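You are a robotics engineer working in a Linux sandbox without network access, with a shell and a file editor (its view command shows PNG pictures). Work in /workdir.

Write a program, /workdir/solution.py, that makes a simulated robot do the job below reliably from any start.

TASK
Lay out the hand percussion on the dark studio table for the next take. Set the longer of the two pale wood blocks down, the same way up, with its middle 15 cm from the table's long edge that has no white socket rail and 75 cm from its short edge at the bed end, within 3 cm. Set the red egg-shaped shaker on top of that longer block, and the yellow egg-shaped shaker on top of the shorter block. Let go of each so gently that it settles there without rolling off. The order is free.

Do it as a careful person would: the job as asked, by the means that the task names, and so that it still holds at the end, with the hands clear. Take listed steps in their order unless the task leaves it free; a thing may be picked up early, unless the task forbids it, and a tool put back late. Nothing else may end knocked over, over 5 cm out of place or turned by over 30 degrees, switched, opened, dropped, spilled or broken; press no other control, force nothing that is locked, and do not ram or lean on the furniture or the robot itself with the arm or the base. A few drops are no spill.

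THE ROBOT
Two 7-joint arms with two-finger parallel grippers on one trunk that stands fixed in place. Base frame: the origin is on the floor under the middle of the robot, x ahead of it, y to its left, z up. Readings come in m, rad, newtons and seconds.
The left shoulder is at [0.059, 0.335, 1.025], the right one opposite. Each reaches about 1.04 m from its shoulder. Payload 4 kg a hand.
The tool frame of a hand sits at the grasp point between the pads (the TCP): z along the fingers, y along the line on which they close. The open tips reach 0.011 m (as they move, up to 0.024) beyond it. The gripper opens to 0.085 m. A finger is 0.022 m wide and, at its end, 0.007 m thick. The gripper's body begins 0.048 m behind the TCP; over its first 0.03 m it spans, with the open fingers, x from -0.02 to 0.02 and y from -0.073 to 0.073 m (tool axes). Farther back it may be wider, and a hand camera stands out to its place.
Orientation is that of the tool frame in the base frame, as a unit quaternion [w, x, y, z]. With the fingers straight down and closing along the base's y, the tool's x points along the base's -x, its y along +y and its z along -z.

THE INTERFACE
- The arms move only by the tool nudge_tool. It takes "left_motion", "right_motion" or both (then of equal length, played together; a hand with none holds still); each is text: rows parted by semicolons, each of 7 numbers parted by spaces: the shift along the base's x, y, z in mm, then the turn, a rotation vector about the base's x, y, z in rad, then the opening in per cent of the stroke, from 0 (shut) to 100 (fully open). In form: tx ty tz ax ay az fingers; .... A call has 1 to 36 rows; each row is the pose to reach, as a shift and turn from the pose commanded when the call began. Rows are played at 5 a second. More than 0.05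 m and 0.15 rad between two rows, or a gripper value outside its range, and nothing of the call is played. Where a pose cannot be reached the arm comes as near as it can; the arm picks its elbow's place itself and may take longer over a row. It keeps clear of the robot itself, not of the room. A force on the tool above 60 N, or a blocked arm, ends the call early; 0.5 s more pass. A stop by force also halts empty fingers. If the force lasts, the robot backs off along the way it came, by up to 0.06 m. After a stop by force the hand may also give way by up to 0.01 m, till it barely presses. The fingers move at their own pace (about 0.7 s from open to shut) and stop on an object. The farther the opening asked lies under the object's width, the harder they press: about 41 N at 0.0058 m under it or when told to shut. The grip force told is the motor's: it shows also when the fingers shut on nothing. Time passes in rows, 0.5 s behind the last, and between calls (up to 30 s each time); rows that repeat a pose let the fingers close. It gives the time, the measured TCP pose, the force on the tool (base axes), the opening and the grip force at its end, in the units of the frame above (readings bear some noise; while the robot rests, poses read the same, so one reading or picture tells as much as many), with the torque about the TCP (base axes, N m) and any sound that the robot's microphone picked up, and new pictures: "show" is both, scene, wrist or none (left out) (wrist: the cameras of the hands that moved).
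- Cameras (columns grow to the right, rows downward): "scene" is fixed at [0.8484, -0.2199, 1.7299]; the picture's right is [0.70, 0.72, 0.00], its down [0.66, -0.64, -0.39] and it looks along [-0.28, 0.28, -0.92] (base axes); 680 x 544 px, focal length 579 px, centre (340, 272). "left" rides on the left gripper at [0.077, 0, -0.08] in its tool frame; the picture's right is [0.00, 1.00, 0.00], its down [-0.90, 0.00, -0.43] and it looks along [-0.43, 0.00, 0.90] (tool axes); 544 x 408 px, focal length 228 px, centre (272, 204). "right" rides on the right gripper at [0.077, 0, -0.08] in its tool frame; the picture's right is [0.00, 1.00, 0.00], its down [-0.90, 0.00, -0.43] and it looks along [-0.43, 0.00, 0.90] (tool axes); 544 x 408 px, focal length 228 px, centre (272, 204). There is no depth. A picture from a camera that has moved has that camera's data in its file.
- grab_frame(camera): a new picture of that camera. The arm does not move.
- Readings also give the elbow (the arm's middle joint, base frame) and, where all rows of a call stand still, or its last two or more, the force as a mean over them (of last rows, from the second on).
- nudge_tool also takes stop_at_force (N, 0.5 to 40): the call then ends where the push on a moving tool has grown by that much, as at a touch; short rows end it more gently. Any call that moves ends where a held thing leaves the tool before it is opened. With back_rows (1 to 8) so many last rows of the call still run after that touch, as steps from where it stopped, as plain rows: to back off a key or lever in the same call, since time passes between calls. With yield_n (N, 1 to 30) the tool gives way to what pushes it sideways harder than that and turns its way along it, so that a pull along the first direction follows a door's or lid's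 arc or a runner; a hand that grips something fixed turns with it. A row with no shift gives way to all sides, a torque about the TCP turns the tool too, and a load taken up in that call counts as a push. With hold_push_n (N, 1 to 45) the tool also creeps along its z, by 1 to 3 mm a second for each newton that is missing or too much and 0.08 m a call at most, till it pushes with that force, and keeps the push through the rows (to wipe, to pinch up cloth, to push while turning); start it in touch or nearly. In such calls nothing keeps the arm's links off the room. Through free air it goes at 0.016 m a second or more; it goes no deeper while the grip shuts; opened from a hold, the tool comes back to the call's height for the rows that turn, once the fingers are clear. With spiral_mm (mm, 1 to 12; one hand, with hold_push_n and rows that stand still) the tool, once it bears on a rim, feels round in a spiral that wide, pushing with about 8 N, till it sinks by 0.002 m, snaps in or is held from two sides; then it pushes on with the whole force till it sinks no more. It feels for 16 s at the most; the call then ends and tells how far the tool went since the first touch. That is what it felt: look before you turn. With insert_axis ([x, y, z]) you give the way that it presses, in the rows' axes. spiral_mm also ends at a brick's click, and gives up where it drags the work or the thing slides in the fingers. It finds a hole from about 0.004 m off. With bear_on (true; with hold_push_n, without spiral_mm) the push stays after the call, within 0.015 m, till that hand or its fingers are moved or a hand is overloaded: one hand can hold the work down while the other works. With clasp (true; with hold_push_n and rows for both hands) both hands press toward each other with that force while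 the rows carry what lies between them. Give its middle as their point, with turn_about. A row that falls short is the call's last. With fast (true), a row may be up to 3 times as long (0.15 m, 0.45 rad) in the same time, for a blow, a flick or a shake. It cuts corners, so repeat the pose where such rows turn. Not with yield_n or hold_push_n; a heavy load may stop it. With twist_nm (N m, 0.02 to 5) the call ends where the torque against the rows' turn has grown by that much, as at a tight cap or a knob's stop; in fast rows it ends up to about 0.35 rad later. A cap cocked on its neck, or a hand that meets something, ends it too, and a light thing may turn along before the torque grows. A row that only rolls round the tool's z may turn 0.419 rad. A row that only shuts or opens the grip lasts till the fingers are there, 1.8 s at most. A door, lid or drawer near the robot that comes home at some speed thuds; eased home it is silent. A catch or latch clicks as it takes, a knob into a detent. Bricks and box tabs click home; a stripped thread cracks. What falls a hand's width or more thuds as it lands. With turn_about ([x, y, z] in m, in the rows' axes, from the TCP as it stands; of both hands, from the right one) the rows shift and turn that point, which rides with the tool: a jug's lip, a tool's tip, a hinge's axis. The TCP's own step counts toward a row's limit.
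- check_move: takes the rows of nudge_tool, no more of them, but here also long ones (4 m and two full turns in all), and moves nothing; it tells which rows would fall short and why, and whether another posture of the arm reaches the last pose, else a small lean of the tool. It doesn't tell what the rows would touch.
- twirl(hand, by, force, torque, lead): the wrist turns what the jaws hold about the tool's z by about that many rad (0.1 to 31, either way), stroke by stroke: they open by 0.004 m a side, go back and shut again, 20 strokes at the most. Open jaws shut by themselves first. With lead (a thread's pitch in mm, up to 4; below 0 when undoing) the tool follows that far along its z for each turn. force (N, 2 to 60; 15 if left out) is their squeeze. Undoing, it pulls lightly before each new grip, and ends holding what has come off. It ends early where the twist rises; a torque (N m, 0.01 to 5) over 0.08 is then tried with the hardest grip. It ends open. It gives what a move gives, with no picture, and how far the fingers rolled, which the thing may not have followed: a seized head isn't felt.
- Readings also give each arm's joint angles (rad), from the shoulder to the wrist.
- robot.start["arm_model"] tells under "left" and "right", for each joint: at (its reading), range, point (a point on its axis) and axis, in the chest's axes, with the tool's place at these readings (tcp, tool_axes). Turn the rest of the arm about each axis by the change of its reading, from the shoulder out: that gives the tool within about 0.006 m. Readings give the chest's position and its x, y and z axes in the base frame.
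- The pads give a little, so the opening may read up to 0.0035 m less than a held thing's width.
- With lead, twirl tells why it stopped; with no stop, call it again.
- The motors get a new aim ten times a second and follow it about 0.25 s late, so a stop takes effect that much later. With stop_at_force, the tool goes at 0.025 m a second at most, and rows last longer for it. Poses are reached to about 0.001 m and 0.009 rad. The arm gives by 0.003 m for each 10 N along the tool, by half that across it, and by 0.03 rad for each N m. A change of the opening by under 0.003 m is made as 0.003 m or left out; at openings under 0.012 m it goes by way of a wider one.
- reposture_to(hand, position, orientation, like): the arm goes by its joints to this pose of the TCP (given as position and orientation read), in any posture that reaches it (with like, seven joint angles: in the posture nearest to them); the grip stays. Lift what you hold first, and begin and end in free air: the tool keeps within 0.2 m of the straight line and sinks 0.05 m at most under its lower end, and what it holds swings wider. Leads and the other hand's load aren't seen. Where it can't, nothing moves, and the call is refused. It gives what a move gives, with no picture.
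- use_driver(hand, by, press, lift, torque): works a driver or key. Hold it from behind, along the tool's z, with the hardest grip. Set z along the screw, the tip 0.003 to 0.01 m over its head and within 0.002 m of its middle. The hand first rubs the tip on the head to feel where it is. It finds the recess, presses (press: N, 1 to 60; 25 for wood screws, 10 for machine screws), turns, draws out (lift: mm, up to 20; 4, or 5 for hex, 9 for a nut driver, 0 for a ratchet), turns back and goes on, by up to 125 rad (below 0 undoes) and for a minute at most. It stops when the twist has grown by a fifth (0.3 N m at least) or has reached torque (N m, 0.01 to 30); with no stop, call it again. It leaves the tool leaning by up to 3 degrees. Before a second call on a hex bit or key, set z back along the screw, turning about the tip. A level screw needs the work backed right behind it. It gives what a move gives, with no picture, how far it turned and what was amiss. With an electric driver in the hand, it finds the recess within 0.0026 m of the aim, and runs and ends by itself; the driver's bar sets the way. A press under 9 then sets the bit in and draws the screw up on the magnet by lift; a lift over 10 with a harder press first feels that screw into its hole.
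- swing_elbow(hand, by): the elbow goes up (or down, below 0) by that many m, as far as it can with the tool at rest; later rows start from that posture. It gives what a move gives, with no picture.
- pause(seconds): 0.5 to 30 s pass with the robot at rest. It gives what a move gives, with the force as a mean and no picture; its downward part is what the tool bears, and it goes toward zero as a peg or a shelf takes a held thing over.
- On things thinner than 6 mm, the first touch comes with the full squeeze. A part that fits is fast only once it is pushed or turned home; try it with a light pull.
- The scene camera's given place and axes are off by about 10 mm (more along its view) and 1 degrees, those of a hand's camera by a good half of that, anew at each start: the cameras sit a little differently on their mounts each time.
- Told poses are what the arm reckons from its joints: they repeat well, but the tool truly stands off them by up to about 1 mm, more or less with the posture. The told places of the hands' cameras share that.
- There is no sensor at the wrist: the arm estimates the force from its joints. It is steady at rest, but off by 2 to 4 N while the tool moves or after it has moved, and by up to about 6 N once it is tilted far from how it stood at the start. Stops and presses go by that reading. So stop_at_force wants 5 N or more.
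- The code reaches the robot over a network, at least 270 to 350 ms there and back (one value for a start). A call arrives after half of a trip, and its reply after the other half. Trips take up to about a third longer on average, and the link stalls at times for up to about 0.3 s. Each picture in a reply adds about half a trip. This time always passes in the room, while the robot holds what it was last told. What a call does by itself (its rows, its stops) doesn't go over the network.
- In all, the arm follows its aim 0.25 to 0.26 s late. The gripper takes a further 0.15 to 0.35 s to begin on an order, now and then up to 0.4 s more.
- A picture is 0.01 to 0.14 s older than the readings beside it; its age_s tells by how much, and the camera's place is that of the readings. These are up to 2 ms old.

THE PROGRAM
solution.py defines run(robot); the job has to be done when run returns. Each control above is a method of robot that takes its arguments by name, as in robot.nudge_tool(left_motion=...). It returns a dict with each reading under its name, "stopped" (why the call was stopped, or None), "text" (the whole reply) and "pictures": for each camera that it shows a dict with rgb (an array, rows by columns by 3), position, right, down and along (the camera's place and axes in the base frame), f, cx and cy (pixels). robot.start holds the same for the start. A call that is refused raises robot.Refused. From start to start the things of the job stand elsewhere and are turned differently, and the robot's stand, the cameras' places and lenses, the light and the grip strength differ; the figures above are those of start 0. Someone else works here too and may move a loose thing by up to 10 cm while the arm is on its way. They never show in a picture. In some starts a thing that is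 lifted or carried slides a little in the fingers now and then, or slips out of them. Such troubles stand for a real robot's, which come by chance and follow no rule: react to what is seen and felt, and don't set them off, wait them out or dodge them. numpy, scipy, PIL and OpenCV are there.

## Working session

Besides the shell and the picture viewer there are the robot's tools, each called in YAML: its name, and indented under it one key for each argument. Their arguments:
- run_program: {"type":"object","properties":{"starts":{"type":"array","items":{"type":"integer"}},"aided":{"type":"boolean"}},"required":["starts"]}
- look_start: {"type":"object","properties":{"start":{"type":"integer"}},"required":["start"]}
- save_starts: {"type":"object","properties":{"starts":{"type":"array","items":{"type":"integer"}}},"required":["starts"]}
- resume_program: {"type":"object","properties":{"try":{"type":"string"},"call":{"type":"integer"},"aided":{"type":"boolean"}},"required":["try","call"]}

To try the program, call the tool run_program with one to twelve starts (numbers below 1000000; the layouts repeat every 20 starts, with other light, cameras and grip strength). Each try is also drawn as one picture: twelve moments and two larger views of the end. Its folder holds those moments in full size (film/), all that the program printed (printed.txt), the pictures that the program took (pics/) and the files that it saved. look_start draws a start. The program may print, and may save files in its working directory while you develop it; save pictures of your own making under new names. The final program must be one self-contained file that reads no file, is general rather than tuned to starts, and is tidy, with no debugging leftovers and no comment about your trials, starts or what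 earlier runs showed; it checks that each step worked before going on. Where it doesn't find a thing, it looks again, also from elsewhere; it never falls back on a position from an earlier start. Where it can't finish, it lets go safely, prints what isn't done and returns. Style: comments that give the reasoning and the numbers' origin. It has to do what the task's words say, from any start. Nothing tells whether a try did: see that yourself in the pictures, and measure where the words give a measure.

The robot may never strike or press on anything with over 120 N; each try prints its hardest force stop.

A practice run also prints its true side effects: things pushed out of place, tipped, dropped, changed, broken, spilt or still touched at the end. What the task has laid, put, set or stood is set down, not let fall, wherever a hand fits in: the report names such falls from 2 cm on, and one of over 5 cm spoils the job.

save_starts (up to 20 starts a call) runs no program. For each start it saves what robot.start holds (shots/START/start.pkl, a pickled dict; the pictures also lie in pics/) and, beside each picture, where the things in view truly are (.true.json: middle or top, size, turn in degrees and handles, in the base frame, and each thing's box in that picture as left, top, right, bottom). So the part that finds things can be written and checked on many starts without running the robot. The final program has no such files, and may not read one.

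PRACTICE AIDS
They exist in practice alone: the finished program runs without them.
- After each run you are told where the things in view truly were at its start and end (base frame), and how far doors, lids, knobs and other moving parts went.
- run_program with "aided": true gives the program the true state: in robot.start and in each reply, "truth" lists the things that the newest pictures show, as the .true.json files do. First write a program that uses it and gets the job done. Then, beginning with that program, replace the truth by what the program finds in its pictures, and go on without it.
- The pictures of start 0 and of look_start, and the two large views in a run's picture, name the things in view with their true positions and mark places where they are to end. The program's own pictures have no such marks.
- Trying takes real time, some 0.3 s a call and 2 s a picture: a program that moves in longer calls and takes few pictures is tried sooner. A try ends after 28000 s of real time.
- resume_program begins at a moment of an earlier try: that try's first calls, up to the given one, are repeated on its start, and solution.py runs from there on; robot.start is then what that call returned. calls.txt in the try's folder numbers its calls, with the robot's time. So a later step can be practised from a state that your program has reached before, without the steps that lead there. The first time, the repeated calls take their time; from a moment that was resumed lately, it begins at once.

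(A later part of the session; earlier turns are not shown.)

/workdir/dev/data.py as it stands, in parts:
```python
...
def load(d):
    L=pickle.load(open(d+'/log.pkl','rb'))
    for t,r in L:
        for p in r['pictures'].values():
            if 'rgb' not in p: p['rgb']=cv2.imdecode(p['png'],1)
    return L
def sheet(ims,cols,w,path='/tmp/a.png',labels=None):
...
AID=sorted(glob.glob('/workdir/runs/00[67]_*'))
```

```bash
cd /workdir; cat dev/part_vision.py
```

```text
# ---------------------------------------------------------------- seeing

class View:
    """A hand camera's picture, with the camera's told pose corrected by its mount's error.

    The mount is a shift (m) and a rotation vector (rad) in the camera's own axes; None
    stands for a camera that has not been calibrated yet.
    """

    def __init__(self, shot, mount=None):
        self.shot = shot
        self.calibrated = mount is not None
        mount = mount if self.calibrated else np.zeros(6)
        picture = shot.picture
        told = np.column_stack([picture[k] for k in ("right", "down", "along")])
        self.origin = picture["position"] + told @ mount[:3]
        self.axes = told @ Rotation.from_rotvec(mount[3:]).as_matrix()
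        self.f = picture["f"]
        self.middle = np.array([picture["cx"], picture["cy"]]) - 0.5    # counts pixel centres

    def project(self, points):
        v = (points - self.origin) @ self.axes
        return self.middle + self.f * v[..., :2] / np.maximum(v[..., 2:], 0.01)

    def scale(self, point):
        """Pixels to the metre at that point."""
        return self.f / max((point - self.origin) @ self.axes[:, 2], 0.05)

    @cached_property
    def clear(self):
        """1 where the picture shows the room, 0 on its rim and where the hand is in the way."""
        mask = np.zeros(self.shot.rgb.shape[:2], np.uint8)
        mask[3:-3, 3:-3] = 1
        hand = np.zeros_like(mask)
        for lo, hi in hand_boxes(self.shot.opening)[:5]:
            corners = (lo + hi) / 2 + BOX_MESH * (hi - lo)
            pixels = self.project(self.shot.position + corners @ self.shot.axes.T)
            cv2.fillConvexPoly(hand, cv2.convexHull(pixels.astype(np.int32)), 1)
        # An uncorrected mount, some 6 mm off, shifts fingers 0.08 m away by about 20 px.
        margin = 3 if self.calibrated else 20
        return mask * (1 - cv2.dilate(hand, np.ones((2 * margin + 1,) * 2, np.uint8)))

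    def shows(self, pixels, name=None):
        """Whether these pixels are unhidden; a block may also lie behind an egg."""
        seen = sample(self.clear, pixels, cv2.INTER_NEAREST) > 0
        if name in BLOCKS:
            seen &= sample(self.shot.eggs, pixels, cv2.INTER_NEAREST) == 0
        return seen


class Shot:
    """A picture, the pose of the hand that took it, and the colour maps made from it."""

    def __init__(self, side, picture, position, axes, opening):
        self.side, self.picture = side, picture
        self.position, self.axes, self.opening = position, axes, opening
        self.rgb = cv2.GaussianBlur(picture["rgb"].astype(np.float32), (0, 0), 0.7)

    @cached_property
    def contrast(self):
        """For each thing, a map on which it is brighter than the table and the floor."""
        r, g, b = cv2.split(self.rgb)
        return {"red egg": r - np.maximum(g, b), "yellow egg": np.minimum(r, g) - b,
                "blue egg": b - r, **dict.fromkeys(BLOCKS, g - 0.2 * b)}

    @cached_property
    def coloured(self):
        """For each thing, where the picture has its colour; hues in degrees.

        The bands leave room for a camera's colour cast. The eggs are far more saturated than
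        wood, table or bed. A block is yellowish even in shade, or burnt out to white.
        """
        hue, sat, val = cv2.split(cv2.cvtColor(self.rgb / 255, cv2.COLOR_RGB2HSV))
        wood = (abs(hue - 55) < 35) & (sat < 0.7) & (val > 0.2) | (val > 0.93) & (sat < 0.2)
        maps = {"red egg": (abs(wrap(hue - 3, 360)) < 13) & (sat > 0.55),
                "yellow egg": (abs(hue - 54) < 17) & (sat > 0.42),
                "blue egg": (abs(hue - 215) < 22) & (sat > 0.45),
                **dict.fromkeys(BLOCKS, wood)}
        return {name: m.astype(np.uint8) for name, m in maps.items()}

    @cached_property
    def eggs(self):
        """Where an egg may hide a block: strong egg colours, widened by the blur of a rim."""
        strong = self.rgb.min(2) < 0.3 * self.rgb.max(2)
        mask = np.max([self.coloured[name] for name in EGGS], 0) * strong
        mask = cv2.morphologyEx(mask, cv2.MORPH_OPEN, np.ones((7, 7), np.uint8))
        return cv2.dilate(mask, np.ones((7, 7), np.uint8))


def sample(image, pixels, how=cv2.INTER_LINEAR):
    """The image at these pixels, 0 outside it."""
    grid = np.clip(np.atleast_2d(pixels), -9, 9999).astype(np.float32)
    values = cv2.remap(image, grid.reshape(len(grid), -1, 2), None, how)
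    return values.reshape(pixels.shape[:-1] + image.shape[2:])


def outline(thing, view):
    """The silhouette that the thing would show.

    Gives points in the thing's frame, their outward normals in the picture and, for a block,
    the side that each belongs to: 0 to 3 round the block, -1 on an upright edge.
    """
    mesh = thing.mesh
    pixels = view.project(thing.world(mesh))
    hull = cv2.convexHull(pixels.astype(np.float32), returnPoints=False)[:, 0]
    inside = pixels[hull].mean(0)
    points, normals, labels = [], [], []
    for i, j in zip(hull, np.roll(hull, 1)):
        count = 2 if thing.is_egg else round(np.linalg.norm(mesh[j] - mesh[i]) / 0.005)
        normal = (pixels[j] - pixels[i])[::-1] * [1, -1]
        normal *= np.sign(normal @ (pixels[i] - inside)) / (np.linalg.norm(normal) + 1e-9)
        points += [mesh[i] + (mesh[j] - mesh[i]) * k / count for k in range(1, count)]
        normals += [normal] * (count - 1)
        labels += [{1: i % 4, 3: j % 4}.get((j - i) % 4, -1)] * (count - 1)
    return np.array(points), np.array(normals), np.array(labels)


@dataclass(eq=False)
class Sighting:
    """A thing's outline matched to the edges of one picture."""
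    thing: Thing
    view: View
    points: np.ndarray      # the unhidden part of the outline, in the thing's frame
    normals: np.ndarray
    labels: np.ndarray
    found: np.ndarray       # pixel of the edge found for each point
    sharp: np.ndarray       # whether that is a real edge
    share: float            # how much of the outline is unhidden

    def misses(self, thing=None, view=None):
        """Pixels by which the outline lies outside the edges found."""
        pixels = (view or self.view).project((thing or self.thing).world(self.points))
        return np.sum((pixels - self.found) * self.normals, 1)

    @cached_property
    def hits(self):
        """Outline points with an edge within the blur (1 px) and the model's error (0.7 mm)."""
        return self.sharp & (abs(self.misses()) < 1 + 0.0007 * self.view.scale(self.thing.centre))

    @cached_property
    def quality(self):
        """Share of the outline that is borne out, times the share of the face in its colour."""
        thing, view = self.thing, self.view
        if self.share < 0.4:
            return 0.0
        if thing.is_egg:
            face, edges = np.vstack([self.points * k for k in (0.4, 0.6, 0.8)]), self.hits.mean()
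        else:
            face = box_points(*(thing.size * [(-0.45, -0.4, 0.5), (0.45, 0.4, 0.5)]))
            # Each side counts alike, so that a wrong length shows in its missing end.
            sides = [self.hits[self.labels == k].mean() for k in range(4) if self.shows_side(k)]
            edges = (np.mean(sides) + min(sides)) / 2 if len(sides) >= 3 else 0.0
        pixels = view.project(thing.world(face))
        colour = sample(view.shot.coloured[thing.name], pixels, cv2.INTER_NEAREST)
        seen = view.shows(pixels, thing.name)
        return edges * colour[seen].mean() if seen.any() else 0.0

    def on(self, level):
        """The thing slid along the line of sight till its foot is on that level.

        Blur and glare change a thing's apparent size, and so its range, but not its direction.
        """
        sight = self.thing.centre - self.view.origin
        return self.thing.resting(
            level, self.thing.centre + sight * (level - self.thing.foot) / sight[2])

    def shows_side(self, label):
        return np.sum(self.labels == label) >= 3

    @property
    def whole(self):
        """Whether enough of it shows to know it without having seen it before."""
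        return self.share > 0.7 if self.thing.is_egg else all(map(self.shows_side, range(4)))


def match(thing, view, reach):
    """Looks across the outline, reach (m) to either side, for the steepest fall in contrast."""
    points, normals, labels = outline(thing, view)
    pixels = view.project(thing.world(points))
    seen = view.shows(pixels, thing.name)
    reach = max(reach * view.scale(thing.centre), 2.0)
    steps = np.arange(-reach - 1, reach + 1.01, 0.25)
    lines = pixels[:, None] + steps[:, None] * normals[:, None]
    profile = sample(view.shot.contrast[thing.name], lines)
    fall = (profile[:, :-8] - profile[:, 8:]) * view.shows(lines[:, 4:-4], thing.name)
    best = np.argmax(fall * np.exp(-0.5 * (steps[4:-4] / reach) ** 2), 1)
    rows = np.arange(len(best))
    # 10 levels over 2 px is several times the grain; a fall at the line's end is no edge.
    sharp = (fall[rows, best] > 10) & (best > 0) & (best < fall.shape[1] - 1)
    found = lines[rows, best + 4]
    return Sighting(thing, view, points[seen], normals[seen], labels[seen], found[seen],
                    sharp[seen], seen.mean())


def fit(thing, view, free_height, reaches=(0.014, 0.007, 0.003, 0.002)):
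    """Shifts and turns the thing onto the picture's edges, searching ever more narrowly."""
    free = np.array([True, True, free_height, not thing.is_round])
    units = np.array([0.001, 0.001, 0.001, 0.02])     # 0.02 rad moves an end by about 1 mm

    def moved(x):
        step = np.zeros(4)
        step[free] = x * units[free]
        return replace(thing, centre=thing.centre + step[:3], yaw=thing.yaw + step[3])

    for reach in reaches:
        sighting = match(thing, view, reach)
        if sighting.sharp.sum() < 8:
            return sighting
        # The slight pull toward the start holds what a partly hidden outline leaves open.
        result = least_squares(
            lambda x: np.append(sighting.misses(moved(x))[sighting.sharp], 0.05 * x),
            np.zeros(free.sum()), loss="cauchy", f_scale=reach * view.scale(thing.centre) / 3,
            max_nfev=8)
        thing = moved(result.x)
    return match(thing, view, reaches[-1])


def candidates(name, view, level, allowed, count=4):
    """Likely poses of a thing on that level, from a top view of the picture's contrast map.

    The best are where the thing's footprint is bright against a 12 mm band around it.
    """
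    cell, half = 0.004, 150     # 1.2 m across, about all that a hand camera sees of the table
    thing = Thing(name, np.zeros(3)).resting(level)
    axis = np.arange(-half, half + 1) * cell
    x, y = np.meshgrid(view.origin[0] + axis, view.origin[1] + axis)
    height = thing.centre[2] if thing.is_egg else thing.top
    pixels = view.project(np.dstack([x, y, np.full_like(x, height)]))
    seen = view.shows(pixels, name).astype(np.float32)
    plan = sample(view.shot.contrast[name], pixels) * seen
    tint = sample(view.shot.coloured[name], pixels, cv2.INTER_NEAREST) * seen
    near = axis[abs(axis) <= thing.size[0] / 2 + 0.024]
    patch = np.dstack([*np.meshgrid(near, near), np.zeros((len(near),) * 2)])
    yaws = [0.0] if thing.is_egg else np.radians(np.arange(0, 180, 7.5))

    def mean_over(image, region):
        return cv2.filter2D(image, -1, (region / region.sum()).astype(np.float32))

    scores = []
    for yaw in yaws:
        gap = replace(thing, yaw=yaw).distance(patch)
        inside, band = gap < -0.002, (gap > 0.002) & (gap < 0.014)
        share = mean_over(seen, inside)
        step = (mean_over(plan, inside) / (share + 0.01)
                - mean_over(plan, band) / (mean_over(seen, band) + 0.01))
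        scores.append(step * mean_over(tint, inside) * (share > 0.6))
    score, best_yaw = np.max(scores, 0) * allowed(np.dstack([x, y])), np.argmax(scores, 0)
    for _ in range(count):
        i = np.unravel_index(score.argmax(), score.shape)
        if score[i] < 8:
            return
        yield replace(thing.resting(level, (x[i], y[i])), yaw=yaws[best_yaw[i]])
        score[np.hypot(x - x[i], y - y[i]) < 0.03] = 0


def search(name, view, level, slack, allowed):
    """The best whole sighting of a thing at an allowed place, or None.

    Its apparent size has to put its foot within slack of that level.
    """
    good = []
    for guess in candidates(name, view, level, allowed):
        sighting = fit(guess, view, free_height=True)
        if sighting.quality > GOOD and sighting.whole and abs(sighting.thing.foot - level) < slack:
            good.append(sighting)
    return max(good, key=lambda s: s.quality, default=None)


def adjust(sightings, things, level):
    """Both cameras' mount errors, the table's height and the things' places, fitted together.

    A mount error turns with the hand while the things stay put, so views with different
    headings and tilts tell the two apart.
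    """
    names = sorted({s.thing.name for s in sightings})

    def unpack(x):
        placed = {}
        for name, (dx, dy, turn) in zip(names, x[17:].reshape(-1, 3)):
            thing = things[name].resting(level + x[12], things[name].centre[:2] + [dx, dy])
            placed[name] = replace(thing, yaw=thing.yaw + turn)
        return dict(zip(SIDES, x[:12].reshape(2, 6))), level + x[12], placed

    def misses(x, sighting, mounts, placed):
        side, thing = sighting.view.shot.side, placed[sighting.thing.name]
        # A block looks the same from either end: take the end that this sighting took.
        thing = replace(thing, yaw=sighting.thing.yaw + wrap(
            thing.yaw - sighting.thing.yaw, math.pi) * (not thing.is_egg))
        halo = x[13 + 2 * SIDES.index(side) + thing.is_egg]
        return (sighting.misses(thing, View(sighting.view.shot, mounts[side])) - halo)[sighting.hits]

    # How far each unknown may be off: the mounts by the robot's description, the table's
    # height, each camera's blur round blocks and eggs (px), then each thing's place and yaw.
    spread = np.array(([0.005] * 3 + [0.01] * 3) * 2 + [0.04] + [0.5] * 4 + [0.1] * 3 * len(names))

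    def residuals(x):
        mounts, _, placed = unpack(x)
        return np.concatenate([misses(x, s, mounts, placed) for s in sightings] + [PRIOR * x / spread])

    x = np.zeros(len(spread))
    for scale in (4.0, 1.0):    # px; the narrow second pass ignores a thing that was moved
        result = least_squares(residuals, x, loss="cauchy", f_scale=scale, x_scale=spread,
                               max_nfev=15)
        x = result.x
    return *unpack(x), float(np.median(abs(result.fun)))


@dataclass(frozen=True, eq=False)
class Edge:
    """A straight edge of the table: a point on it and its outward normal, seen from above."""
    point: np.ndarray
    normal: np.ndarray

    @property
    def along(self):
        return np.array([-self.normal[1], self.normal[0]])

    def inside(self, places):
        """How far these places lie in from the edge."""
        return (self.point - places[..., :2]) @ self.normal


def find_edge(views, level, start, bearing, turns, span, need):
    """The first long straight change of colour met on going out from a place on the table.

    Lines are tried at these turns from the bearing, over a span to either side of the way
    out. The share `need` of a line's unhidden part has to show the change.
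    """
    out, across = np.arange(0, 0.6, 0.002), np.arange(*span, 0.005)
    lines = []
    for angle in bearing + np.asarray(turns):
        way = Edge(start, np.array([math.cos(angle), math.sin(angle)]))
        places = start + out[:, None, None] * way.normal + across[:, None] * way.along
        points = np.dstack([places, np.full(places.shape[:2], level)])
        change, count = np.zeros((2, len(out) - 4, len(across)))
        for view in views:
            pixels = view.project(points)
            # Root of the brightness: a step in the shade then counts like one in the light.
            colour, seen = np.sqrt(sample(view.shot.rgb, pixels)), view.shows(pixels)
            seen = seen[4:] & seen[:-4]
            change += np.linalg.norm(colour[4:] - colour[:-4], axis=2) * seen
            count += seen
        change /= np.maximum(count, 1)
        length = (count > 0).sum(1)
        # A step of 1 is 20 grey levels on the table: more than its grain and mottling show.
        share = (change > 1).sum(1) / np.maximum(length, 0.8 * min(len(across), 100))
        for i in np.flatnonzero(share > need):
            lines.append((out[i + 2], np.sqrt(change[i]).sum() / length[i], way.normal))
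    if not lines:
        return None
    first = min(line[0] for line in lines)
    distance, _, normal = max((l for l in lines if l[0] < first + 0.016), key=lambda l: l[1])
    return Edge(start + distance * normal, normal)


GOOD = 0.65
PRIOR = 2.0
```

```bash
cd /workdir; cat dev/a1.py
```

```text
import math, pickle, time
from dataclasses import dataclass, replace
import numpy as np, cv2
from scipy.spatial.transform import Rotation
D=math.radians
SIDES=('left','right')
LOG=[]
def orientation(heading,tilt): return Rotation.from_euler('ZY',[heading,-tilt]).as_matrix()@np.diag([1.,-1.,-1.])
def wrap(a,period=2*math.pi): return (a+period/2)%period-period/2
@dataclass
class Thing:
    name:str; centre:np.ndarray; yaw:float=0.; tilt:float=0.
    @property
    def egg(s): return s.name not in('long','short')
    @property
    def size(s): return np.array({'long':(.16,.06,.043),'short':(.125,.06,.043)}.get(s.name,(.042,.042,.055)))
    def distance(s,P):
        d=P-s.centre
        if s.egg:
            d[...,2]=np.maximum(d[...,2]-0.0065,0); return np.linalg.norm(d,axis=-1)-0.021
        c,n=math.cos(s.yaw),math.sin(s.yaw)
        q=np.stack([abs(c*d[...,0]+n*d[...,1]),abs(c*d[...,1]-n*d[...,0]),d[...,2]],-1)-s.size/2
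        return np.linalg.norm(np.maximum(q,0),axis=-1)+np.minimum(q.max(-1),0)
def grid(lo,hi,step=0.007):
    ax=[np.linspace(a,b,max(2,math.ceil((b-a)/step)+1)) for a,b in zip(lo,hi)]
    P=np.stack(np.meshgrid(*ax),-1).reshape(-1,3)
    return P[(np.isclose(P,lo)|np.isclose(P,hi)).any(1)]
def hand_points(opening):
    w=opening/2; tip=0.024-0.013*(opening/0.085)**2
    fing=grid((-.011,w,tip-.038),(.011,w+.013,tip)); link=grid((-.02,w,-.09),(.02,min(w+.035,.073),tip-.036),.01)
    m=np.array([1,-1,1])
    body=[grid((-.02,-.04,-.09),(.02,.04,-.048),.01),grid((-.04,-.04,-.2),(.04,.04,-.09),.02),grid((-.058,-.02,-.125),(-.03,.02,-.075),.01),grid((.04,-.02,-.13),(.11,.02,-.075),.02)]
    return np.vstack([fing,fing*m,link,link*m]+body)
class Job:
    def __init__(s,robot):
        s.r=robot; s.state=dict(robot.start); s.grip={h:robot.start[h+'_opening'] for h in SIDES}; s.heading={}
        s.shoulder={}
        for h in SIDES:
            m=robot.start['arm_model'][h]
            s.heading[h]=math.pi*np.sign(m['at'][6]*m['axis'][6][2])
            s.shoulder[h]=np.array(m['point'][1])+robot.start['chest position']
        s.things={}; s.z=0.725
    def tool(s,h):
        q=s.state[h+'_orientation']; return np.array(s.state[h+'_position']),Rotation.from_quat([*q[1:],q[0]]).as_matrix()
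    def pose(s,h):
        p,R=s.tool(h); hd=math.atan2(R[0,1],-R[1,1]); hd=s.heading[h]+wrap(hd-s.heading[h])
        return np.array([*p,hd,math.atan2(R[2,0],-R[2,2])])
    def call(s,rows,tag='',**kw):
        rep=s.r.nudge_tool(**{h+'_motion':'; '.join(' '.join('%.4f'%v for v in r) for r in R) for h,R in rows.items()},**kw)
        s.state.update(rep)
        for h in rows: s.heading[h]=s.pose(h)[3]
        if rep.get('pictures'):
            LOG.append((tag,{k:v for k,v in s.state.items() if k!='arm_model'}))
        for h in rows:
            print('%-8s'%tag,h,rep['t'],np.round(s.pose(h),3),'F',rep[h+'_ft_force'],'op',rep[h+'_opening'],rep[h+'_grasp_force'],rep['stopped'] or '',{k:v for k,v in rep.items() if 'sound' in k or 'heard' in k} or '')
        return rep
    def move(s,goals,step=0.04,tag='',show=None,**kw):
        a={h:s.pose(h) for h in goals}
        n=max(max(np.linalg.norm((g-a[h])[:3])/step,np.linalg.norm((g-a[h])[3:])/0.125) for h,g in goals.items()); n=max(1,math.ceil(n))
        T=list(np.arange(1,n+1)/n)+([1.] if show else [])
        while T:
            part,T=T[:36 if len(T)<=36 else 20],T[36 if len(T)<=36 else 20:]
            rows={}
            for h,g in goals.items():
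                p,R=s.tool(h); rows[h]=[]
                for t in part:
                    q=a[h]+(g-a[h])*t
                    rows[h].append([*(1000*(q[:3]-p)),*Rotation.from_matrix(orientation(*q[3:])@R.T).as_rotvec(),min(100,s.grip[h]/0.00085)])
                s.heading[h]=q[3]
            rep=s.call(rows,tag,**kw,**({'show':show} if show and not T else {}))
            if rep['stopped']: return rep
        return rep
    def fingers(s,h,w,n=1,tag='',**kw):
        W=np.linspace(s.grip[h],w,n+1)[1:]; s.grip[h]=w
        return s.call({h:[[0]*6+[min(100,x/0.00085)] for x in W]},tag,**kw)
    def reach(s,h,q):
        return min(0.715-np.linalg.norm(q[:3]+[0,0,dz]-0.3095*orientation(*q[3:])[:,2]-s.shoulder[h]) for dz in (0,0.12))
    def clearance(s,q,P,skip):
        W=q[:3]+P@orientation(*q[3:]).T
        return min(t.distance(W).min() for t in s.things.values() if t.name not in skip)
    def best(s,h,p,tilt,headings,P,skip,prefer=None):
        rad=math.atan2(p[1]-s.shoulder[h][1],p[0]-s.shoulder[h][0]); out=(-1e9,None)
        for hd in headings:
            hd=rad+wrap(hd-rad); q=np.array([*p,hd,tilt])
            if abs(hd-rad)>D(110) or s.reach(h,q)<0: continue
            sc=min(s.clearance(q,P,skip),0.015)-0.002*abs(hd-(rad if prefer is None else prefer))
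            if sc>out[0]: out=(sc,q)
        return out
    def plan(s,name,target,sides=SIDES):
        t=s.things[name]; up=np.array([0,0,0.0055 if t.egg else 0.007]); out=(-1e9,)
        allh=np.radians(np.arange(-120,121,10))
        for h in sides:
          for op in ((0.068,0.056) if t.egg else (0.085,0.075)):
            P=hand_points(op)
            for tilt in np.radians([10,15,20,25,30,35,40]):
                a,qa=s.best(h,t.centre+up,tilt,allh if t.egg else [t.yaw,t.yaw+math.pi],P,[name])
                if qa is None: continue
                Q=P if t.egg else np.vstack([P,(grid(-t.size/2,t.size/2,.01)-up)@orientation(0,tilt)])
                b,qb=s.best(h,target+up,tilt,allh,Q,[name]+([{'red':'long','yellow':'short'}[name]] if t.egg else []),qa[3])
                sc=min(a,b)+0.3*max(a,b)-0.01*abs(tilt-D(25))+0.2*op-0.01*np.linalg.norm(t.centre-s.shoulder[h])
                if qb is not None and sc>out[0]: out=(sc,h,op,qa,qb,a,b)
        return out
    def update(s):
        T=[t for t in s.state['truth'] if t['name'] in('egg shaker','wood block')]
        for t in T:
            c=np.array(t['centre'])
            if t['name']=='wood block': n='long' if t['size'][0]>.14 else 'short'
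            elif len([k for k in s.things if s.things[k].egg])<3:
                p=s.r.start['pictures']['scene'];v=c-p['position']
                u=(p['cx']+p['f']*(v@p['right'])/(v@p['along']),p['cy']+p['f']*(v@p['down'])/(v@p['along']))
                ys=sorted(e['centre'][1] for e in T if e['name']=='egg shaker'); tb=[e for e in s.state['truth'] if 'top' in e][0]['top']
                n='blue' if np.linalg.norm(c[:2]-tb[:2]-[-0.06,0.12])<0.005 else 'red' if c[1]==ys[0] else 'yellow'
            else:
                n=min(('red','yellow','blue'),key=lambda k:np.linalg.norm(s.expect(k)-c)+0.0003*abs(wrap(math.degrees(s.things[k].yaw)-t['yaw'],360))*(k!=s.held))
            if n in s.things and n!=s.held and np.linalg.norm(s.things[n].centre-c)>0.003: print('  !! MOVED',n,s.things[n].centre,c,t['yaw'],t['tilt'])
            if n==s.held:
                p,R=s.tool(s.hand); print('  held',n,'offset',np.round((c-p)*1000,1),'yaw',t['yaw'],'tilt',t['tilt'])
            s.things[n]=Thing(n,c,D(t['yaw']),t['tilt']); t['id']=n
    def expect(s,k): return s.tool(s.hand)[0] if k==s.held else s.things[k].centre
    def look(s,h,q,tag,**kw):
        rep=s.move({h:q},tag=tag,show='wrist',**kw); s.update(); return rep
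    def park(s,h): return np.array([0.55,s.shoulder[h][1],1.02,0,D(25)])
    def transfer(s,name,target):
        Z=lambda q,z:np.array([q[0],q[1],z,q[3],q[4]])
        sc,h,op,qa,qb,a,b=s.plan(name,target()); print('PLAN',name,h,op,np.round(qa,3),np.round(qb,3),round(a,4),round(b,4))
        o=[k for k in SIDES if k!=h][0]; s.hand=h
        s.move({o:s.park(o)},tag='park'); s.grip[h]=op
        for k in range(4):
            c=s.things[name].centre
            s.look(h,Z(qa,s.z+0.16),'hover '+name)
            if np.linalg.norm(c-s.things[name].centre)<0.003: s.look(h,Z(qa,s.z+0.095),'near '+name,step=0.03)
            if np.linalg.norm(c-s.things[name].centre)<0.003: s.look(h,qa,'at '+name,step=0.005,stop_at_force=10)
            if np.linalg.norm(c-s.things[name].centre)<0.003: break
            s.move({h:Z(s.pose(h),s.z+0.16)},tag='up')
            sc,h,op,qa,qb,a,b=s.plan(name,target(),[h]); s.grip[h]=op
        t=s.things[name]
        if t.egg:
            s.fingers(h,0.046,tag='close'); s.fingers(h,0.036,n=3,tag='grip')
        else: s.fingers(h,0.053,tag='grip')
        s.held=name; lift=0.075
        for q,tag,st in ((Z(qa,qa[2]+lift),'lift ',0.015),(Z(qb,qa[2]+lift),'carry ',0.025)):
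            rep=s.look(h,q,tag+name,step=st)
            if rep['stopped']: print(rep['text'].splitlines()[-3:])
            if rep[h+'_opening']<(0.0372 if t.egg else 0.056):
                print('  !! LOST',name); s.r.pause(seconds=2); s.held=None; s.grip[h]=op; s.look(h,Z(s.pose(h),s.z+0.2),'lost '+name); return False
        off=s.tool(h)[0]-s.things[name].centre; g=target()+off; qb[:3]=g
        s.look(h,Z(qb,g[2]+0.008),'low '+name,step=0.015)
        rep=s.move({h:Z(qb,g[2]-0.008)},step=0.001,tag='touch',stop_at_force=5)
        s.fingers(h,op,n=5,tag='open '+name,show='wrist'); s.update(); s.held=None
        s.move({h:Z(s.pose(h),s.pose(h)[2]+0.06)},step=0.015,tag='rise')
        s.look(h,Z(s.pose(h),s.z+0.19),'away '+name); return True
    def run(s):
        s.held=None; s.update()
        tb=[e for e in s.state['truth'] if 'top' in e][0]['top']; goal=np.array([tb[0]+0.02,tb[1]+0.01,s.z+0.0215])
        s.grip={h:0.085 for h in SIDES}
        s.move({h:s.park(h) for h in SIDES},tag='survey',show='both'); s.update()
        for d in ((0.04,0,-0.04,50,5),(0.08,0,-0.10,-50,20),(0.13,-0.06,-0.08,0,50),(0.05,-0.1,-0.1,0,10)):
            s.move({h:s.park(h)*[1,1,1,1,0]+[d[0],d[1]*g,d[2],D(d[3])*g,D(d[4])] for h,g in zip(SIDES,(1,-1))},tag='calib',show='wrist'); s.update()
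        s.look('left',np.array([0.57,0.68,1.0,0,D(25)]),'corner')
        s.look('left',np.array([0.62,0.75,0.93,D(20),D(25)]),'corner')
        for name,tg in (('yellow',lambda:s.things['short'].centre+[0,0,0.049]),('long',lambda:goal),('red',lambda:s.things['long'].centre+[0,0,0.049])):
            for k in range(3):
                if s.transfer(name,tg): break
        s.move({h:s.park(h) for h in SIDES},tag='final',show='both'); s.update()
def run(robot):
    try: Job(robot).run()
    finally:
        for tag,r in LOG:
            for p in r['pictures'].values():
                if 'rgb' in p: p['png']=cv2.imencode('.png',p.pop('rgb'))[1]
        pickle.dump(LOG,open('log.pkl','wb'))
        print(' '*3000)
```

```bash
cd /workdir; cat dev/data.py dev/common.py dev/t_adj.py dev/t_det.py; cat tr.py; ls runs
```

```text
import pickle,glob,cv2,numpy as np,os
def load(d):
    L=pickle.load(open(d+'/log.pkl','rb'))
    for t,r in L:
        for p in r['pictures'].values():
            if 'rgb' not in p: p['rgb']=cv2.imdecode(p['png'],1)
    return L
def sheet(ims,cols,w,path='/tmp/a.png',labels=None):
    h=int(w*ims[0].shape[0]/ims[0].shape[1]); rows=-(-len(ims)//cols)
    S=np.zeros((rows*h,cols*w,3),'uint8')
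    for k,im in enumerate(ims):
        if im.ndim==2: im=np.dstack([im]*3)
        a=cv2.resize(im,(w,h),interpolation=cv2.INTER_AREA if w<im.shape[1] else cv2.INTER_CUBIC)
        if labels: cv2.putText(a,str(labels[k]),(3,12),0,0.42,(0,255,0),1,cv2.LINE_AA)
        S[k//cols*h:k//cols*h+h,k%cols*w:k%cols*w+w]=a
    cv2.imwrite(path,S[...,::-1])
AID=sorted(glob.glob('/workdir/runs/00[67]_*'))
from data import *
import sys,types,time
exec(open('/workdir/dev/head.py').read()+open('/workdir/dev/part_model.py').read()+open('/workdir/dev/part_vision.py').read())
np.set_printoptions(precision=1,suppress=True,linewidth=200)
NM={'long':'long block','short':'short block','red':'red egg','yellow':'yellow egg','blue':'blue egg'}
def truths(r): return {NM.get(t['id'],t['id']):Thing(NM.get(t['id'],t['id']),np.array(t['centre'])+[0,0,.0003],math.radians(t['yaw']),LYING if t['tilt']>60 else 0) for t in r['truth'] if 'id' in t}
def shot(r,h):
    q=r[h+'_orientation']
    return Shot(h,r['pictures'][h],np.array(r[h+'_position']),Rotation.from_quat([*q[1:],q[0]]).as_matrix(),r[h+'_opening'])
def draw(view,things,crop=None,clear=True):
    im=cv2.resize(view.shot.picture['rgb'],None,fx=2,fy=2,interpolation=cv2.INTER_CUBIC)
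    if clear: cv2.drawContours(im,[c*2 for c in cv2.findContours(view.clear,cv2.RETR_LIST,cv2.CHAIN_APPROX_NONE)[0]],-1,(0,255,255),1)
    for s in things:
        px=view.project(s.thing.world(s.points))
        for p,k in zip(px,s.hits): cv2.circle(im,(int(p[0]*2+1),int(p[1]*2+1)),2,(0,255,0) if k else (255,0,255),-1)
    return im
from common import *
M=pickle.load(open('ref.pkl','rb')); SS={}
for d in AID[int(sys.argv[1])::2]:
    L=load(d); T=truths(L[0][1]); T.update(truths(L[1][1])); tb=[e for t,r in L[:3] for e in r['truth'] if 'top' in e][0]['top']; fx=tb[0]-.13; by=tb[1]+.76
    level=0.735; t0=time.time()
    V=[View(shot(r,h)) for t,r in L if t in('survey','calib') for h in SIDES]
    S=[];things={}
    for v in V:
        for n in BLOCKS+EGGS:
            s=None
            if n in things:
                s=fit(things[n],v,True)
                if not(s.quality>GOOD and s.whole): s=None
            s=s or (search(n,v,level,0.05,lambda p:p[...,0]>fx-.01) if n not in things or match(things[n],v,.002).share>.7 else None)
            if s: S.append(s); things.setdefault(n,s.on(level))
    t1=time.time()
    mo,lv,pl,e=adjust(S,things,level); t2=time.time()
    print(d[-7:],len(S),'t %.1f %.1f'%(t1-t0,t2-t1),'lv %.1f'%(1000*(lv-.725)),'e %.2f'%e,*[(mo[h]-M[d,h])*1000 for h in SIDES])
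    err=[]
    for t,r in L:
        if t.split()[0] in('hover',):
            h=[h for h in SIDES if h in r['pictures']][0]; v=View(shot(r,h),mo[h]); th=truths(r)[NM[t.split()[1]]]
            s=fit(th,v,True); err.append((s.on(lv).centre-th.centre)[:2]*1000)
    inner=np.mean([pl[n].centre[:2] for n in pl],0)+[.05,0]; t0=time.time()
    fe=find_edge([View(v.shot,mo[v.shot.side]) for v in V[:2]],lv,inner,math.pi,np.radians(np.arange(-15,15.1,1)),(-.4,.4),.6)
    o=''
    for t,r in L:
        if t=='corner':
            st=fe.point-fe.along*(0.35-fe.point[1])
            be=find_edge([View(shot(r,'left'),mo['left'])],lv,st,math.atan2(*(-fe.along)[::-1]),np.radians([-2,-1,0,1,2]),(-.3,-.02),.8)
            o+=' end %s'%(be and (round(1000*(be.point[1]-by),1),round(math.degrees(be.normal[0]),1)),)
    print('     hover err',*err[:4],'front %.1f %.1f'%(1000*(fe.point[0]-fx),math.degrees(fe.normal[1])),o.replace('np.float64',''),'t %.1f'%(time.time()-t0))
from common import *
M=pickle.load(open('ref.pkl','rb')); rec=[]; bad=[];lab=[]; t0=time.time();n=0
for d in AID[int(sys.argv[1])::2]:
    L=load(d); known={}
    for k,(t,r) in enumerate(L):
        known.update(truths(r))
        if t.split()[0] not in('survey','calib','hover','near','away','final','corner'): continue
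        for h in SIDES:
            if h not in r['pictures']: continue
            v=View(shot(r,h),M[d,h])
            for name,th in known.items():
                s0=match(th,v,0.002); vis=s0.share>0.4 and s0.whole and (th.is_egg or s0.share>.6)
                s=search(name,v,th.foot,0.03); n+=1
                e=None if s is None else (s.thing.centre-th.centre)*1000
                rec.append((d,k,t,h,name,vis,s and s.quality,e))
                if (s is None and vis) or (s and np.linalg.norm(e[:2])>25):
                    f=s or fit(th,v,True); print(d[-7:],k,t,h,name,'MISS' if s is None else 'FALSE','q %.2f'%f.quality,'share %.2f'%f.share,(f.thing.centre-th.centre)*1000)
                    bad.append(draw(v,[f]));lab.append(f'{d[-7:]} {k} {name}')
print(n,(time.time()-t0)/n)
pickle.dump((rec,bad,lab),open(f'/tmp/det{sys.argv[1]}.pkl','wb'))
import json,pickle,sys
import numpy as np
def truth(s):
    out={}
    for c in ('scene','left','right'):
        for t in json.load(open(f'shots/{s}/pics/000_{c}.true.json'))['things']:
            k=(t['name'],tuple(t.get('centre',t.get('top'))))
            out.setdefault(k,dict(t)).setdefault('boxes',{})[c]=t.get('box')
    return list(out.values())
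def start(s): return pickle.load(open(f'shots/{s}/start.pkl','rb'))
if __name__=='__main__':
  for s in map(int,sys.argv[1:]):
    d=start(s)
    print('---',s,d['left_position'],d['right_position'],d['chest position'],d['pictures']['scene']['position'],d['pictures']['scene']['f'],d['pictures']['left']['f'])
    for t in sorted(truth(s),key=lambda t:t['name']):
        print('  ',t['name'],t.get('centre',t.get('top')),t['size'],t['yaw'],t.get('tilt'),t.get('foot_top_z'),[c[0] for c,b in t['boxes'].items() if b])
002_start0
003_start0
004_start0
005_start1
006_start1
006_start2
006_start3
007_start10
007_start13
007_start14
007_start15
007_start17
007_start18
007_start4
007_start5
007_start6
007_start7
007_start8
007_start9
```

```bash
cd /workdir/dev; python -c "
from data import *
L=load(AID[0])
print([t for t,r in L])
ims=[];lab=[]
for t,r in L[:8]:
    for h,p in r['pictures'].items():
        if h!='scene': ims.append(p['rgb']); lab.append(t+' '+h)
sheet(ims[:12],4,400,labels=lab)
print(L[0][1].keys()); print(L[0][1]['text'])
"; cat ../runs/006_start1/printed.txt | head -70
```

```text
['survey', 'calib', 'calib', 'calib', 'calib', 'corner', 'corner', 'hover yellow', 'near yellow', 'at yellow', 'lift yellow', 'carry yellow', 'low yellow', 'open yellow', 'away yellow', 'hover long', 'near long', 'at long', 'lift long', 'carry long', 'low long', 'open long', 'away long', 'hover red', 'near red', 'at red', 'lift red', 'carry red', 'low red', 'open red', 'away red', 'final']
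dict_keys(['stopped', 'text', 't', 'left_position', 'left_orientation', 'left_ft_force', 'left_wrist_torque', 'left_opening', 'left_grasp_force', 'left_joint angles', 'left_elbow', 'right_position', 'right_orientation', 'right_ft_force', 'right_wrist_torque', 'right_opening', 'right_grasp_force', 'right_joint angles', 'right_elbow', 'chest position', 'chest axes', 'truth', 'pictures', "left joints allow a turn about the tool's z of", "right joints allow a turn about the tool's z of"])
t: 6.1
left_position: [0.55, 0.3348, 1.02]
left_orientation: [0.001, 0.976, 0.001, 0.217]
left_ft_force: [-2.7, 1.1, -0.3]
left_wrist_torque: [0.06, -0.3, -0.31]
left_opening: 0.0851
left_grasp_force: 0.0
left_joint angles: [-0.023, 0.183, -0.007, 1.841, -0.009, 0.679, 0.017]
left_elbow: [0.137, 0.3369, 1.4379]
right_position: [0.5497, -0.3345, 1.02]
right_orientation: [-0.001, 0.976, 0.001, 0.218]
right_ft_force: [-0.5, 1.1, 0.6]
right_wrist_torque: [-0.13, -0.06, -0.05]
right_opening: 0.0851
right_grasp_force: 0.1
right_joint angles: [-0.279, 0.197, -0.312, 1.838, 0.101, 0.677, -0.075]
right_elbow: [0.136, -0.3578, 1.4379]
left joints allow a turn about the tool's z of: [4.014, -4.014]
right joints allow a turn about the tool's z of: [3.142, -4.014]
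chest position: [-0.0001, 0.0, 1.0249]
chest axes: [[1.0, 0.0, 0.0], [0.0, 1.0, 0.0], [0.0, 0.0, 1.0]]
survey   left 6.1 [0.55  0.335 1.02  0.002 0.438] F [-2.7, 1.1, -0.3] op 0.0851 0.0  
survey   right 6.1 [ 0.55  -0.334  1.02   0.002  0.44 ] F [-0.5, 1.1, 0.6] op 0.0851 0.1  
calib    left 9.2 [0.59  0.335 0.98  0.872 0.088] F [-0.9, 0.9, -0.8] op 0.0851 0.0  
calib    right 9.2 [ 0.59  -0.336  0.98  -0.876  0.08 ] F [-1.9, 0.8, -0.9] op 0.0851 0.1  
calib    left 13.6 [ 0.63   0.335  0.921 -0.87   0.351] F [-0.1, 1.0, -1.7] op 0.0851 0.0  
calib    right 13.6 [ 0.63  -0.335  0.921  0.871  0.351] F [-0.9, -0.8, -0.2] op 0.0851 0.1  
calib    left 16.7 [ 0.679  0.275  0.939 -0.005  0.867] F [-0.8, 1.1, -0.1] op 0.0851 0.1  
calib    right 16.7 [ 0.679 -0.276  0.94   0.002  0.875] F [0.9, -2.1, -0.9] op 0.0851 0.0  
calib    left 19.6 [0.6   0.235 0.92  0.004 0.176] F [0.5, 0.8, -0.9] op 0.0851 0.0  
calib    right 19.6 [ 0.6   -0.235  0.92   0.002  0.176] F [0.2, 1.2, -0.4] op 0.0851 0.1  
corner   left 23.5 [ 0.57   0.681  1.    -0.005  0.436] F [0.0, 0.2, -2.0] op 0.0851 0.0  
corner   left 25.3 [0.62  0.75  0.929 0.352 0.436] F [-0.7, 1.2, -2.1] op 0.0851 0.0  
PLAN yellow left 0.068 [ 0.836  0.33   0.758 -0.     0.436] [0.699 0.371 0.8   0.    0.436] 0.015 0.015
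park     right 27.2 [ 5.50e-01 -3.35e-01  1.02e+00  1.00e-03  4.38e-01] F [0.5, 0.4, -1.3] op 0.0851 0.0  
hover yellow left 30.6 [ 0.836  0.33   0.885 -0.     0.438] F [-1.7, 2.8, -0.1] op 0.0685 0.1  
near yellow left 32.4 [0.836 0.331 0.82  0.002 0.436] F [-0.5, 0.9, 0.8] op 0.0685 0.0  
at yellow left 36.2 [0.836 0.329 0.758 0.002 0.438] F [-1.4, 1.1, 0.1] op 0.0685 0.0  
close    left 37.8 [0.836 0.329 0.758 0.001 0.438] F [-1.1, 1.5, -0.5] op 0.0464 0.0  
grip     left 40.1 [0.836 0.329 0.758 0.001 0.438] F [-1.1, 1.4, -0.6] op 0.0416 16.8  
lift yellow left 42.1 [ 0.836  0.33   0.832 -0.001  0.431] F [-1.1, 0.2, -0.4] op 0.0416 15.6  
  held yellow offset [-0.2  0.6 -5.3] yaw 174.0 tilt 1
carry yellow left 44.5 [0.699 0.371 0.833 0.    0.436] F [-1.2, 0.1, -2.7] op 0.0416 15.6  
  held yellow offset [-0.2  0.3 -4.8] yaw 174.0 tilt 1
low yellow left 46.1 [0.699 0.371 0.807 0.002 0.436] F [-0.1, 1.1, -0.9] op 0.0416 15.7  
  held yellow offset [-0.2 -0.2 -5.3] yaw 174.0 tilt 1
touch    left 49.2 [0.699 0.371 0.801 0.    0.436] F [-1.1, 0.8, 0.9] op 0.0416 15.6 stopped in row 11 (left hand): the force on the tool changed by as much as was asked; the commanded pose now lies on the row's line, as far along as the tool got 
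open yellow left 52.0 [0.699 0.371 0.801 0.002 0.443] F [-0.4, 1.0, 0.4] op 0.0688 0.1  
  held yellow offset [-0.3  0.  -5.8] yaw 174.0 tilt 0
rise     left 54.0 [0.699 0.37  0.862 0.    0.443] F [-0.7, -0.2, -3.3] op 0.0688 0.1  
away yellow left 55.4 [0.699 0.37  0.914 0.002 0.443] F [-1.1, -0.2, -2.6] op 0.0688 0.1  
PLAN long right 0.085 [ 0.748 -0.313  0.753  0.349  0.436] [0.75  0.07  0.754 0.349 0.436] 0.0144 0.015
park     left 57.4 [ 0.55   0.335  1.02  -0.002  0.44 ] F [-0.4, -0.5, -1.6] op 0.0688 0.1  
hover long right 59.9 [ 0.748 -0.313  0.884  0.347  0.435] F [0.6, -1.2, -0.1] op 0.0851 0.1  
near long right 61.6 [ 0.747 -0.312  0.821  0.346  0.438] F [0.1, -0.1, -1.2] op 0.0851 0.0  
at long  right 65.6 [ 0.748 -0.313  0.753  0.354  0.436] F [1.0, -0.9, -1.3] op 0.0851 0.1  
grip     right 67.9 [ 0.748 -0.313  0.753  0.354  0.436] F [0.5, -0.1, -1.1] op 0.0602 15.9  
lift long right 69.9 [ 0.748 -0.313  0.828  0.346  0.436] F [0.8, 1.5, -2.6] op 0.0602 16.4  
  held long offset [ 0.2  0.2 -6.1] yaw 19.0 tilt 0
carry long right 74.5 [0.75  0.07  0.827 0.347 0.436] F [-0.4, 0.2, -1.5] op 0.0602 15.4  
  held long offset [-0.1  0.  -6.1] yaw 20.0 tilt 0
low long right 76.6 [0.75  0.07  0.761 0.355 0.433] F [-0.7, -1.1, -1.0] op 0.0602 15.9  
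  held long offset [ 0.1  0.3 -6. ] yaw 20.0 tilt 0
touch    right 80.6 [0.75  0.07  0.753 0.348 0.434] F [0.4, 0.2, -1.8] op 0.0602 16.3 stopped in row 15 (right hand): the force on the tool changed by as much as was asked; the commanded pose now lies on the row's line, as far along as the tool got 
open long right 83.0 [0.751 0.069 0.753 0.348 0.436] F [-0.6, 1.1, -0.7] op 0.0851 0.1  
  held long offset [-1.   0.7 -6.6] yaw 20.0 tilt 0
rise     right 84.8 [0.75  0.069 0.813 0.348 0.436] F [0.4, 1.2, -1.4] op 0.0851 0.1  
away long right 86.4 [0.751 0.07  0.915 0.348 0.436] F [0.3, 0.0, -1.0] op 0.0851 0.1  
PLAN red right 0.068 [ 0.831 -0.146  0.758  0.175  0.436] [0.75  0.07  0.8   0.175 0.436] 0.0149 0.015
park     left 87.6 [0.55  0.335 1.02  0.    0.436] F [-1.6, -0.5, -0.9] op 0.0688 0.0  
hover red right 90.0 [ 0.831 -0.146  0.886  0.178  0.437] F [-0.3, 1.9, -1.0] op 0.0685 0.1  
near red right 91.8 [ 0.831 -0.146  0.819  0.178  0.437] F [0.3, 0.5, 1.2] op 0.0685 0.0  
at red   right 95.5 [ 0.831 -0.146  0.758  0.167  0.437] F [-2.0, 1.4, -0.4] op 0.0685 0.0  
close    right 97.1 [ 0.831 -0.146  0.758  0.167  0.437] F [-1.7, 1.4, -0.4] op 0.0464 0.1  
grip     right 99.5 [ 0.831 -0.146  0.758  0.169  0.437] F [-1.5, 1.5, -0.5] op 0.0413 16.0  
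lift red right 101.5 [ 0.831 -0.146  0.832  0.178  0.437] F [-1.0, -0.1, -1.3] op 0.0413 16.4  
  held red offset [ 0.6  0.2 -5.3] yaw 135.0 tilt 0
carry red right 104.9 [0.75  0.07  0.832 0.168 0.437] F [-1.3, 1.4, -1.1] op 0.04 13.8  
  held red offset [ 0.3  0.3 -5.4] yaw 128.0 tilt 1
low red  right 106.5 [0.75  0.07  0.808 0.177 0.435] F [-0.4, -0.1, -2.3] op 0.04 13.8  
  held red offset [ 0.3 -0.2 -5.2] yaw 129.0 tilt 0
touch    right 109.9 [0.75  0.07  0.801 0.175 0.435] F [-1.0, 3.2, 1.5] op 0.04 14.0 stopped in row 12 (right hand): the force on the tool changed by as much as was asked; the commanded pose now lies on the row's line, as far along as the tool got 
open red right 112.1 [0.75  0.07  0.801 0.175 0.435] F [-1.3, 3.0, 0.7] op 0.0678 0.1  
  held red offset [ 0.  -0.6 -5.9] yaw 128.0 tilt 0
rise     right 114.1 [0.749 0.07  0.862 0.176 0.435] F [0.0, -0.2, -0.8] op 0.0678 0.0  
away red right 115.5 [0.75  0.07  0.914 0.175 0.433] F [0.2, 0.5, -0.6] op 0.0675 0.0  
final    left 119.1 [0.55  0.335 1.02  0.    0.436] F [-1.9, -0.5, -0.2] op 0.0688 0.0  
final    right 119.1 [ 0.55  -0.335  1.02   0.003  0.438] F [0.6, 1.2, -0.7] op 0.0675 0.1  
                                                                                                                                                                                                                                                                                                                                                                                                                                                                                                                                                                                                                                                                                                                                                                                                                                                                                                                                                                                                                                                                                                                                                                                                                                                                      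                                                                                                                                                                                                                                                                                                                                                                                                                                                                                                                                                                                                                                                                                                                                                                                                                                                                                                                                                                                                                                                                                                                                                                                                                                                                                                                                                                                                                                                                                                                                                                                                                                                                                                                                                                                                                                                  
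```

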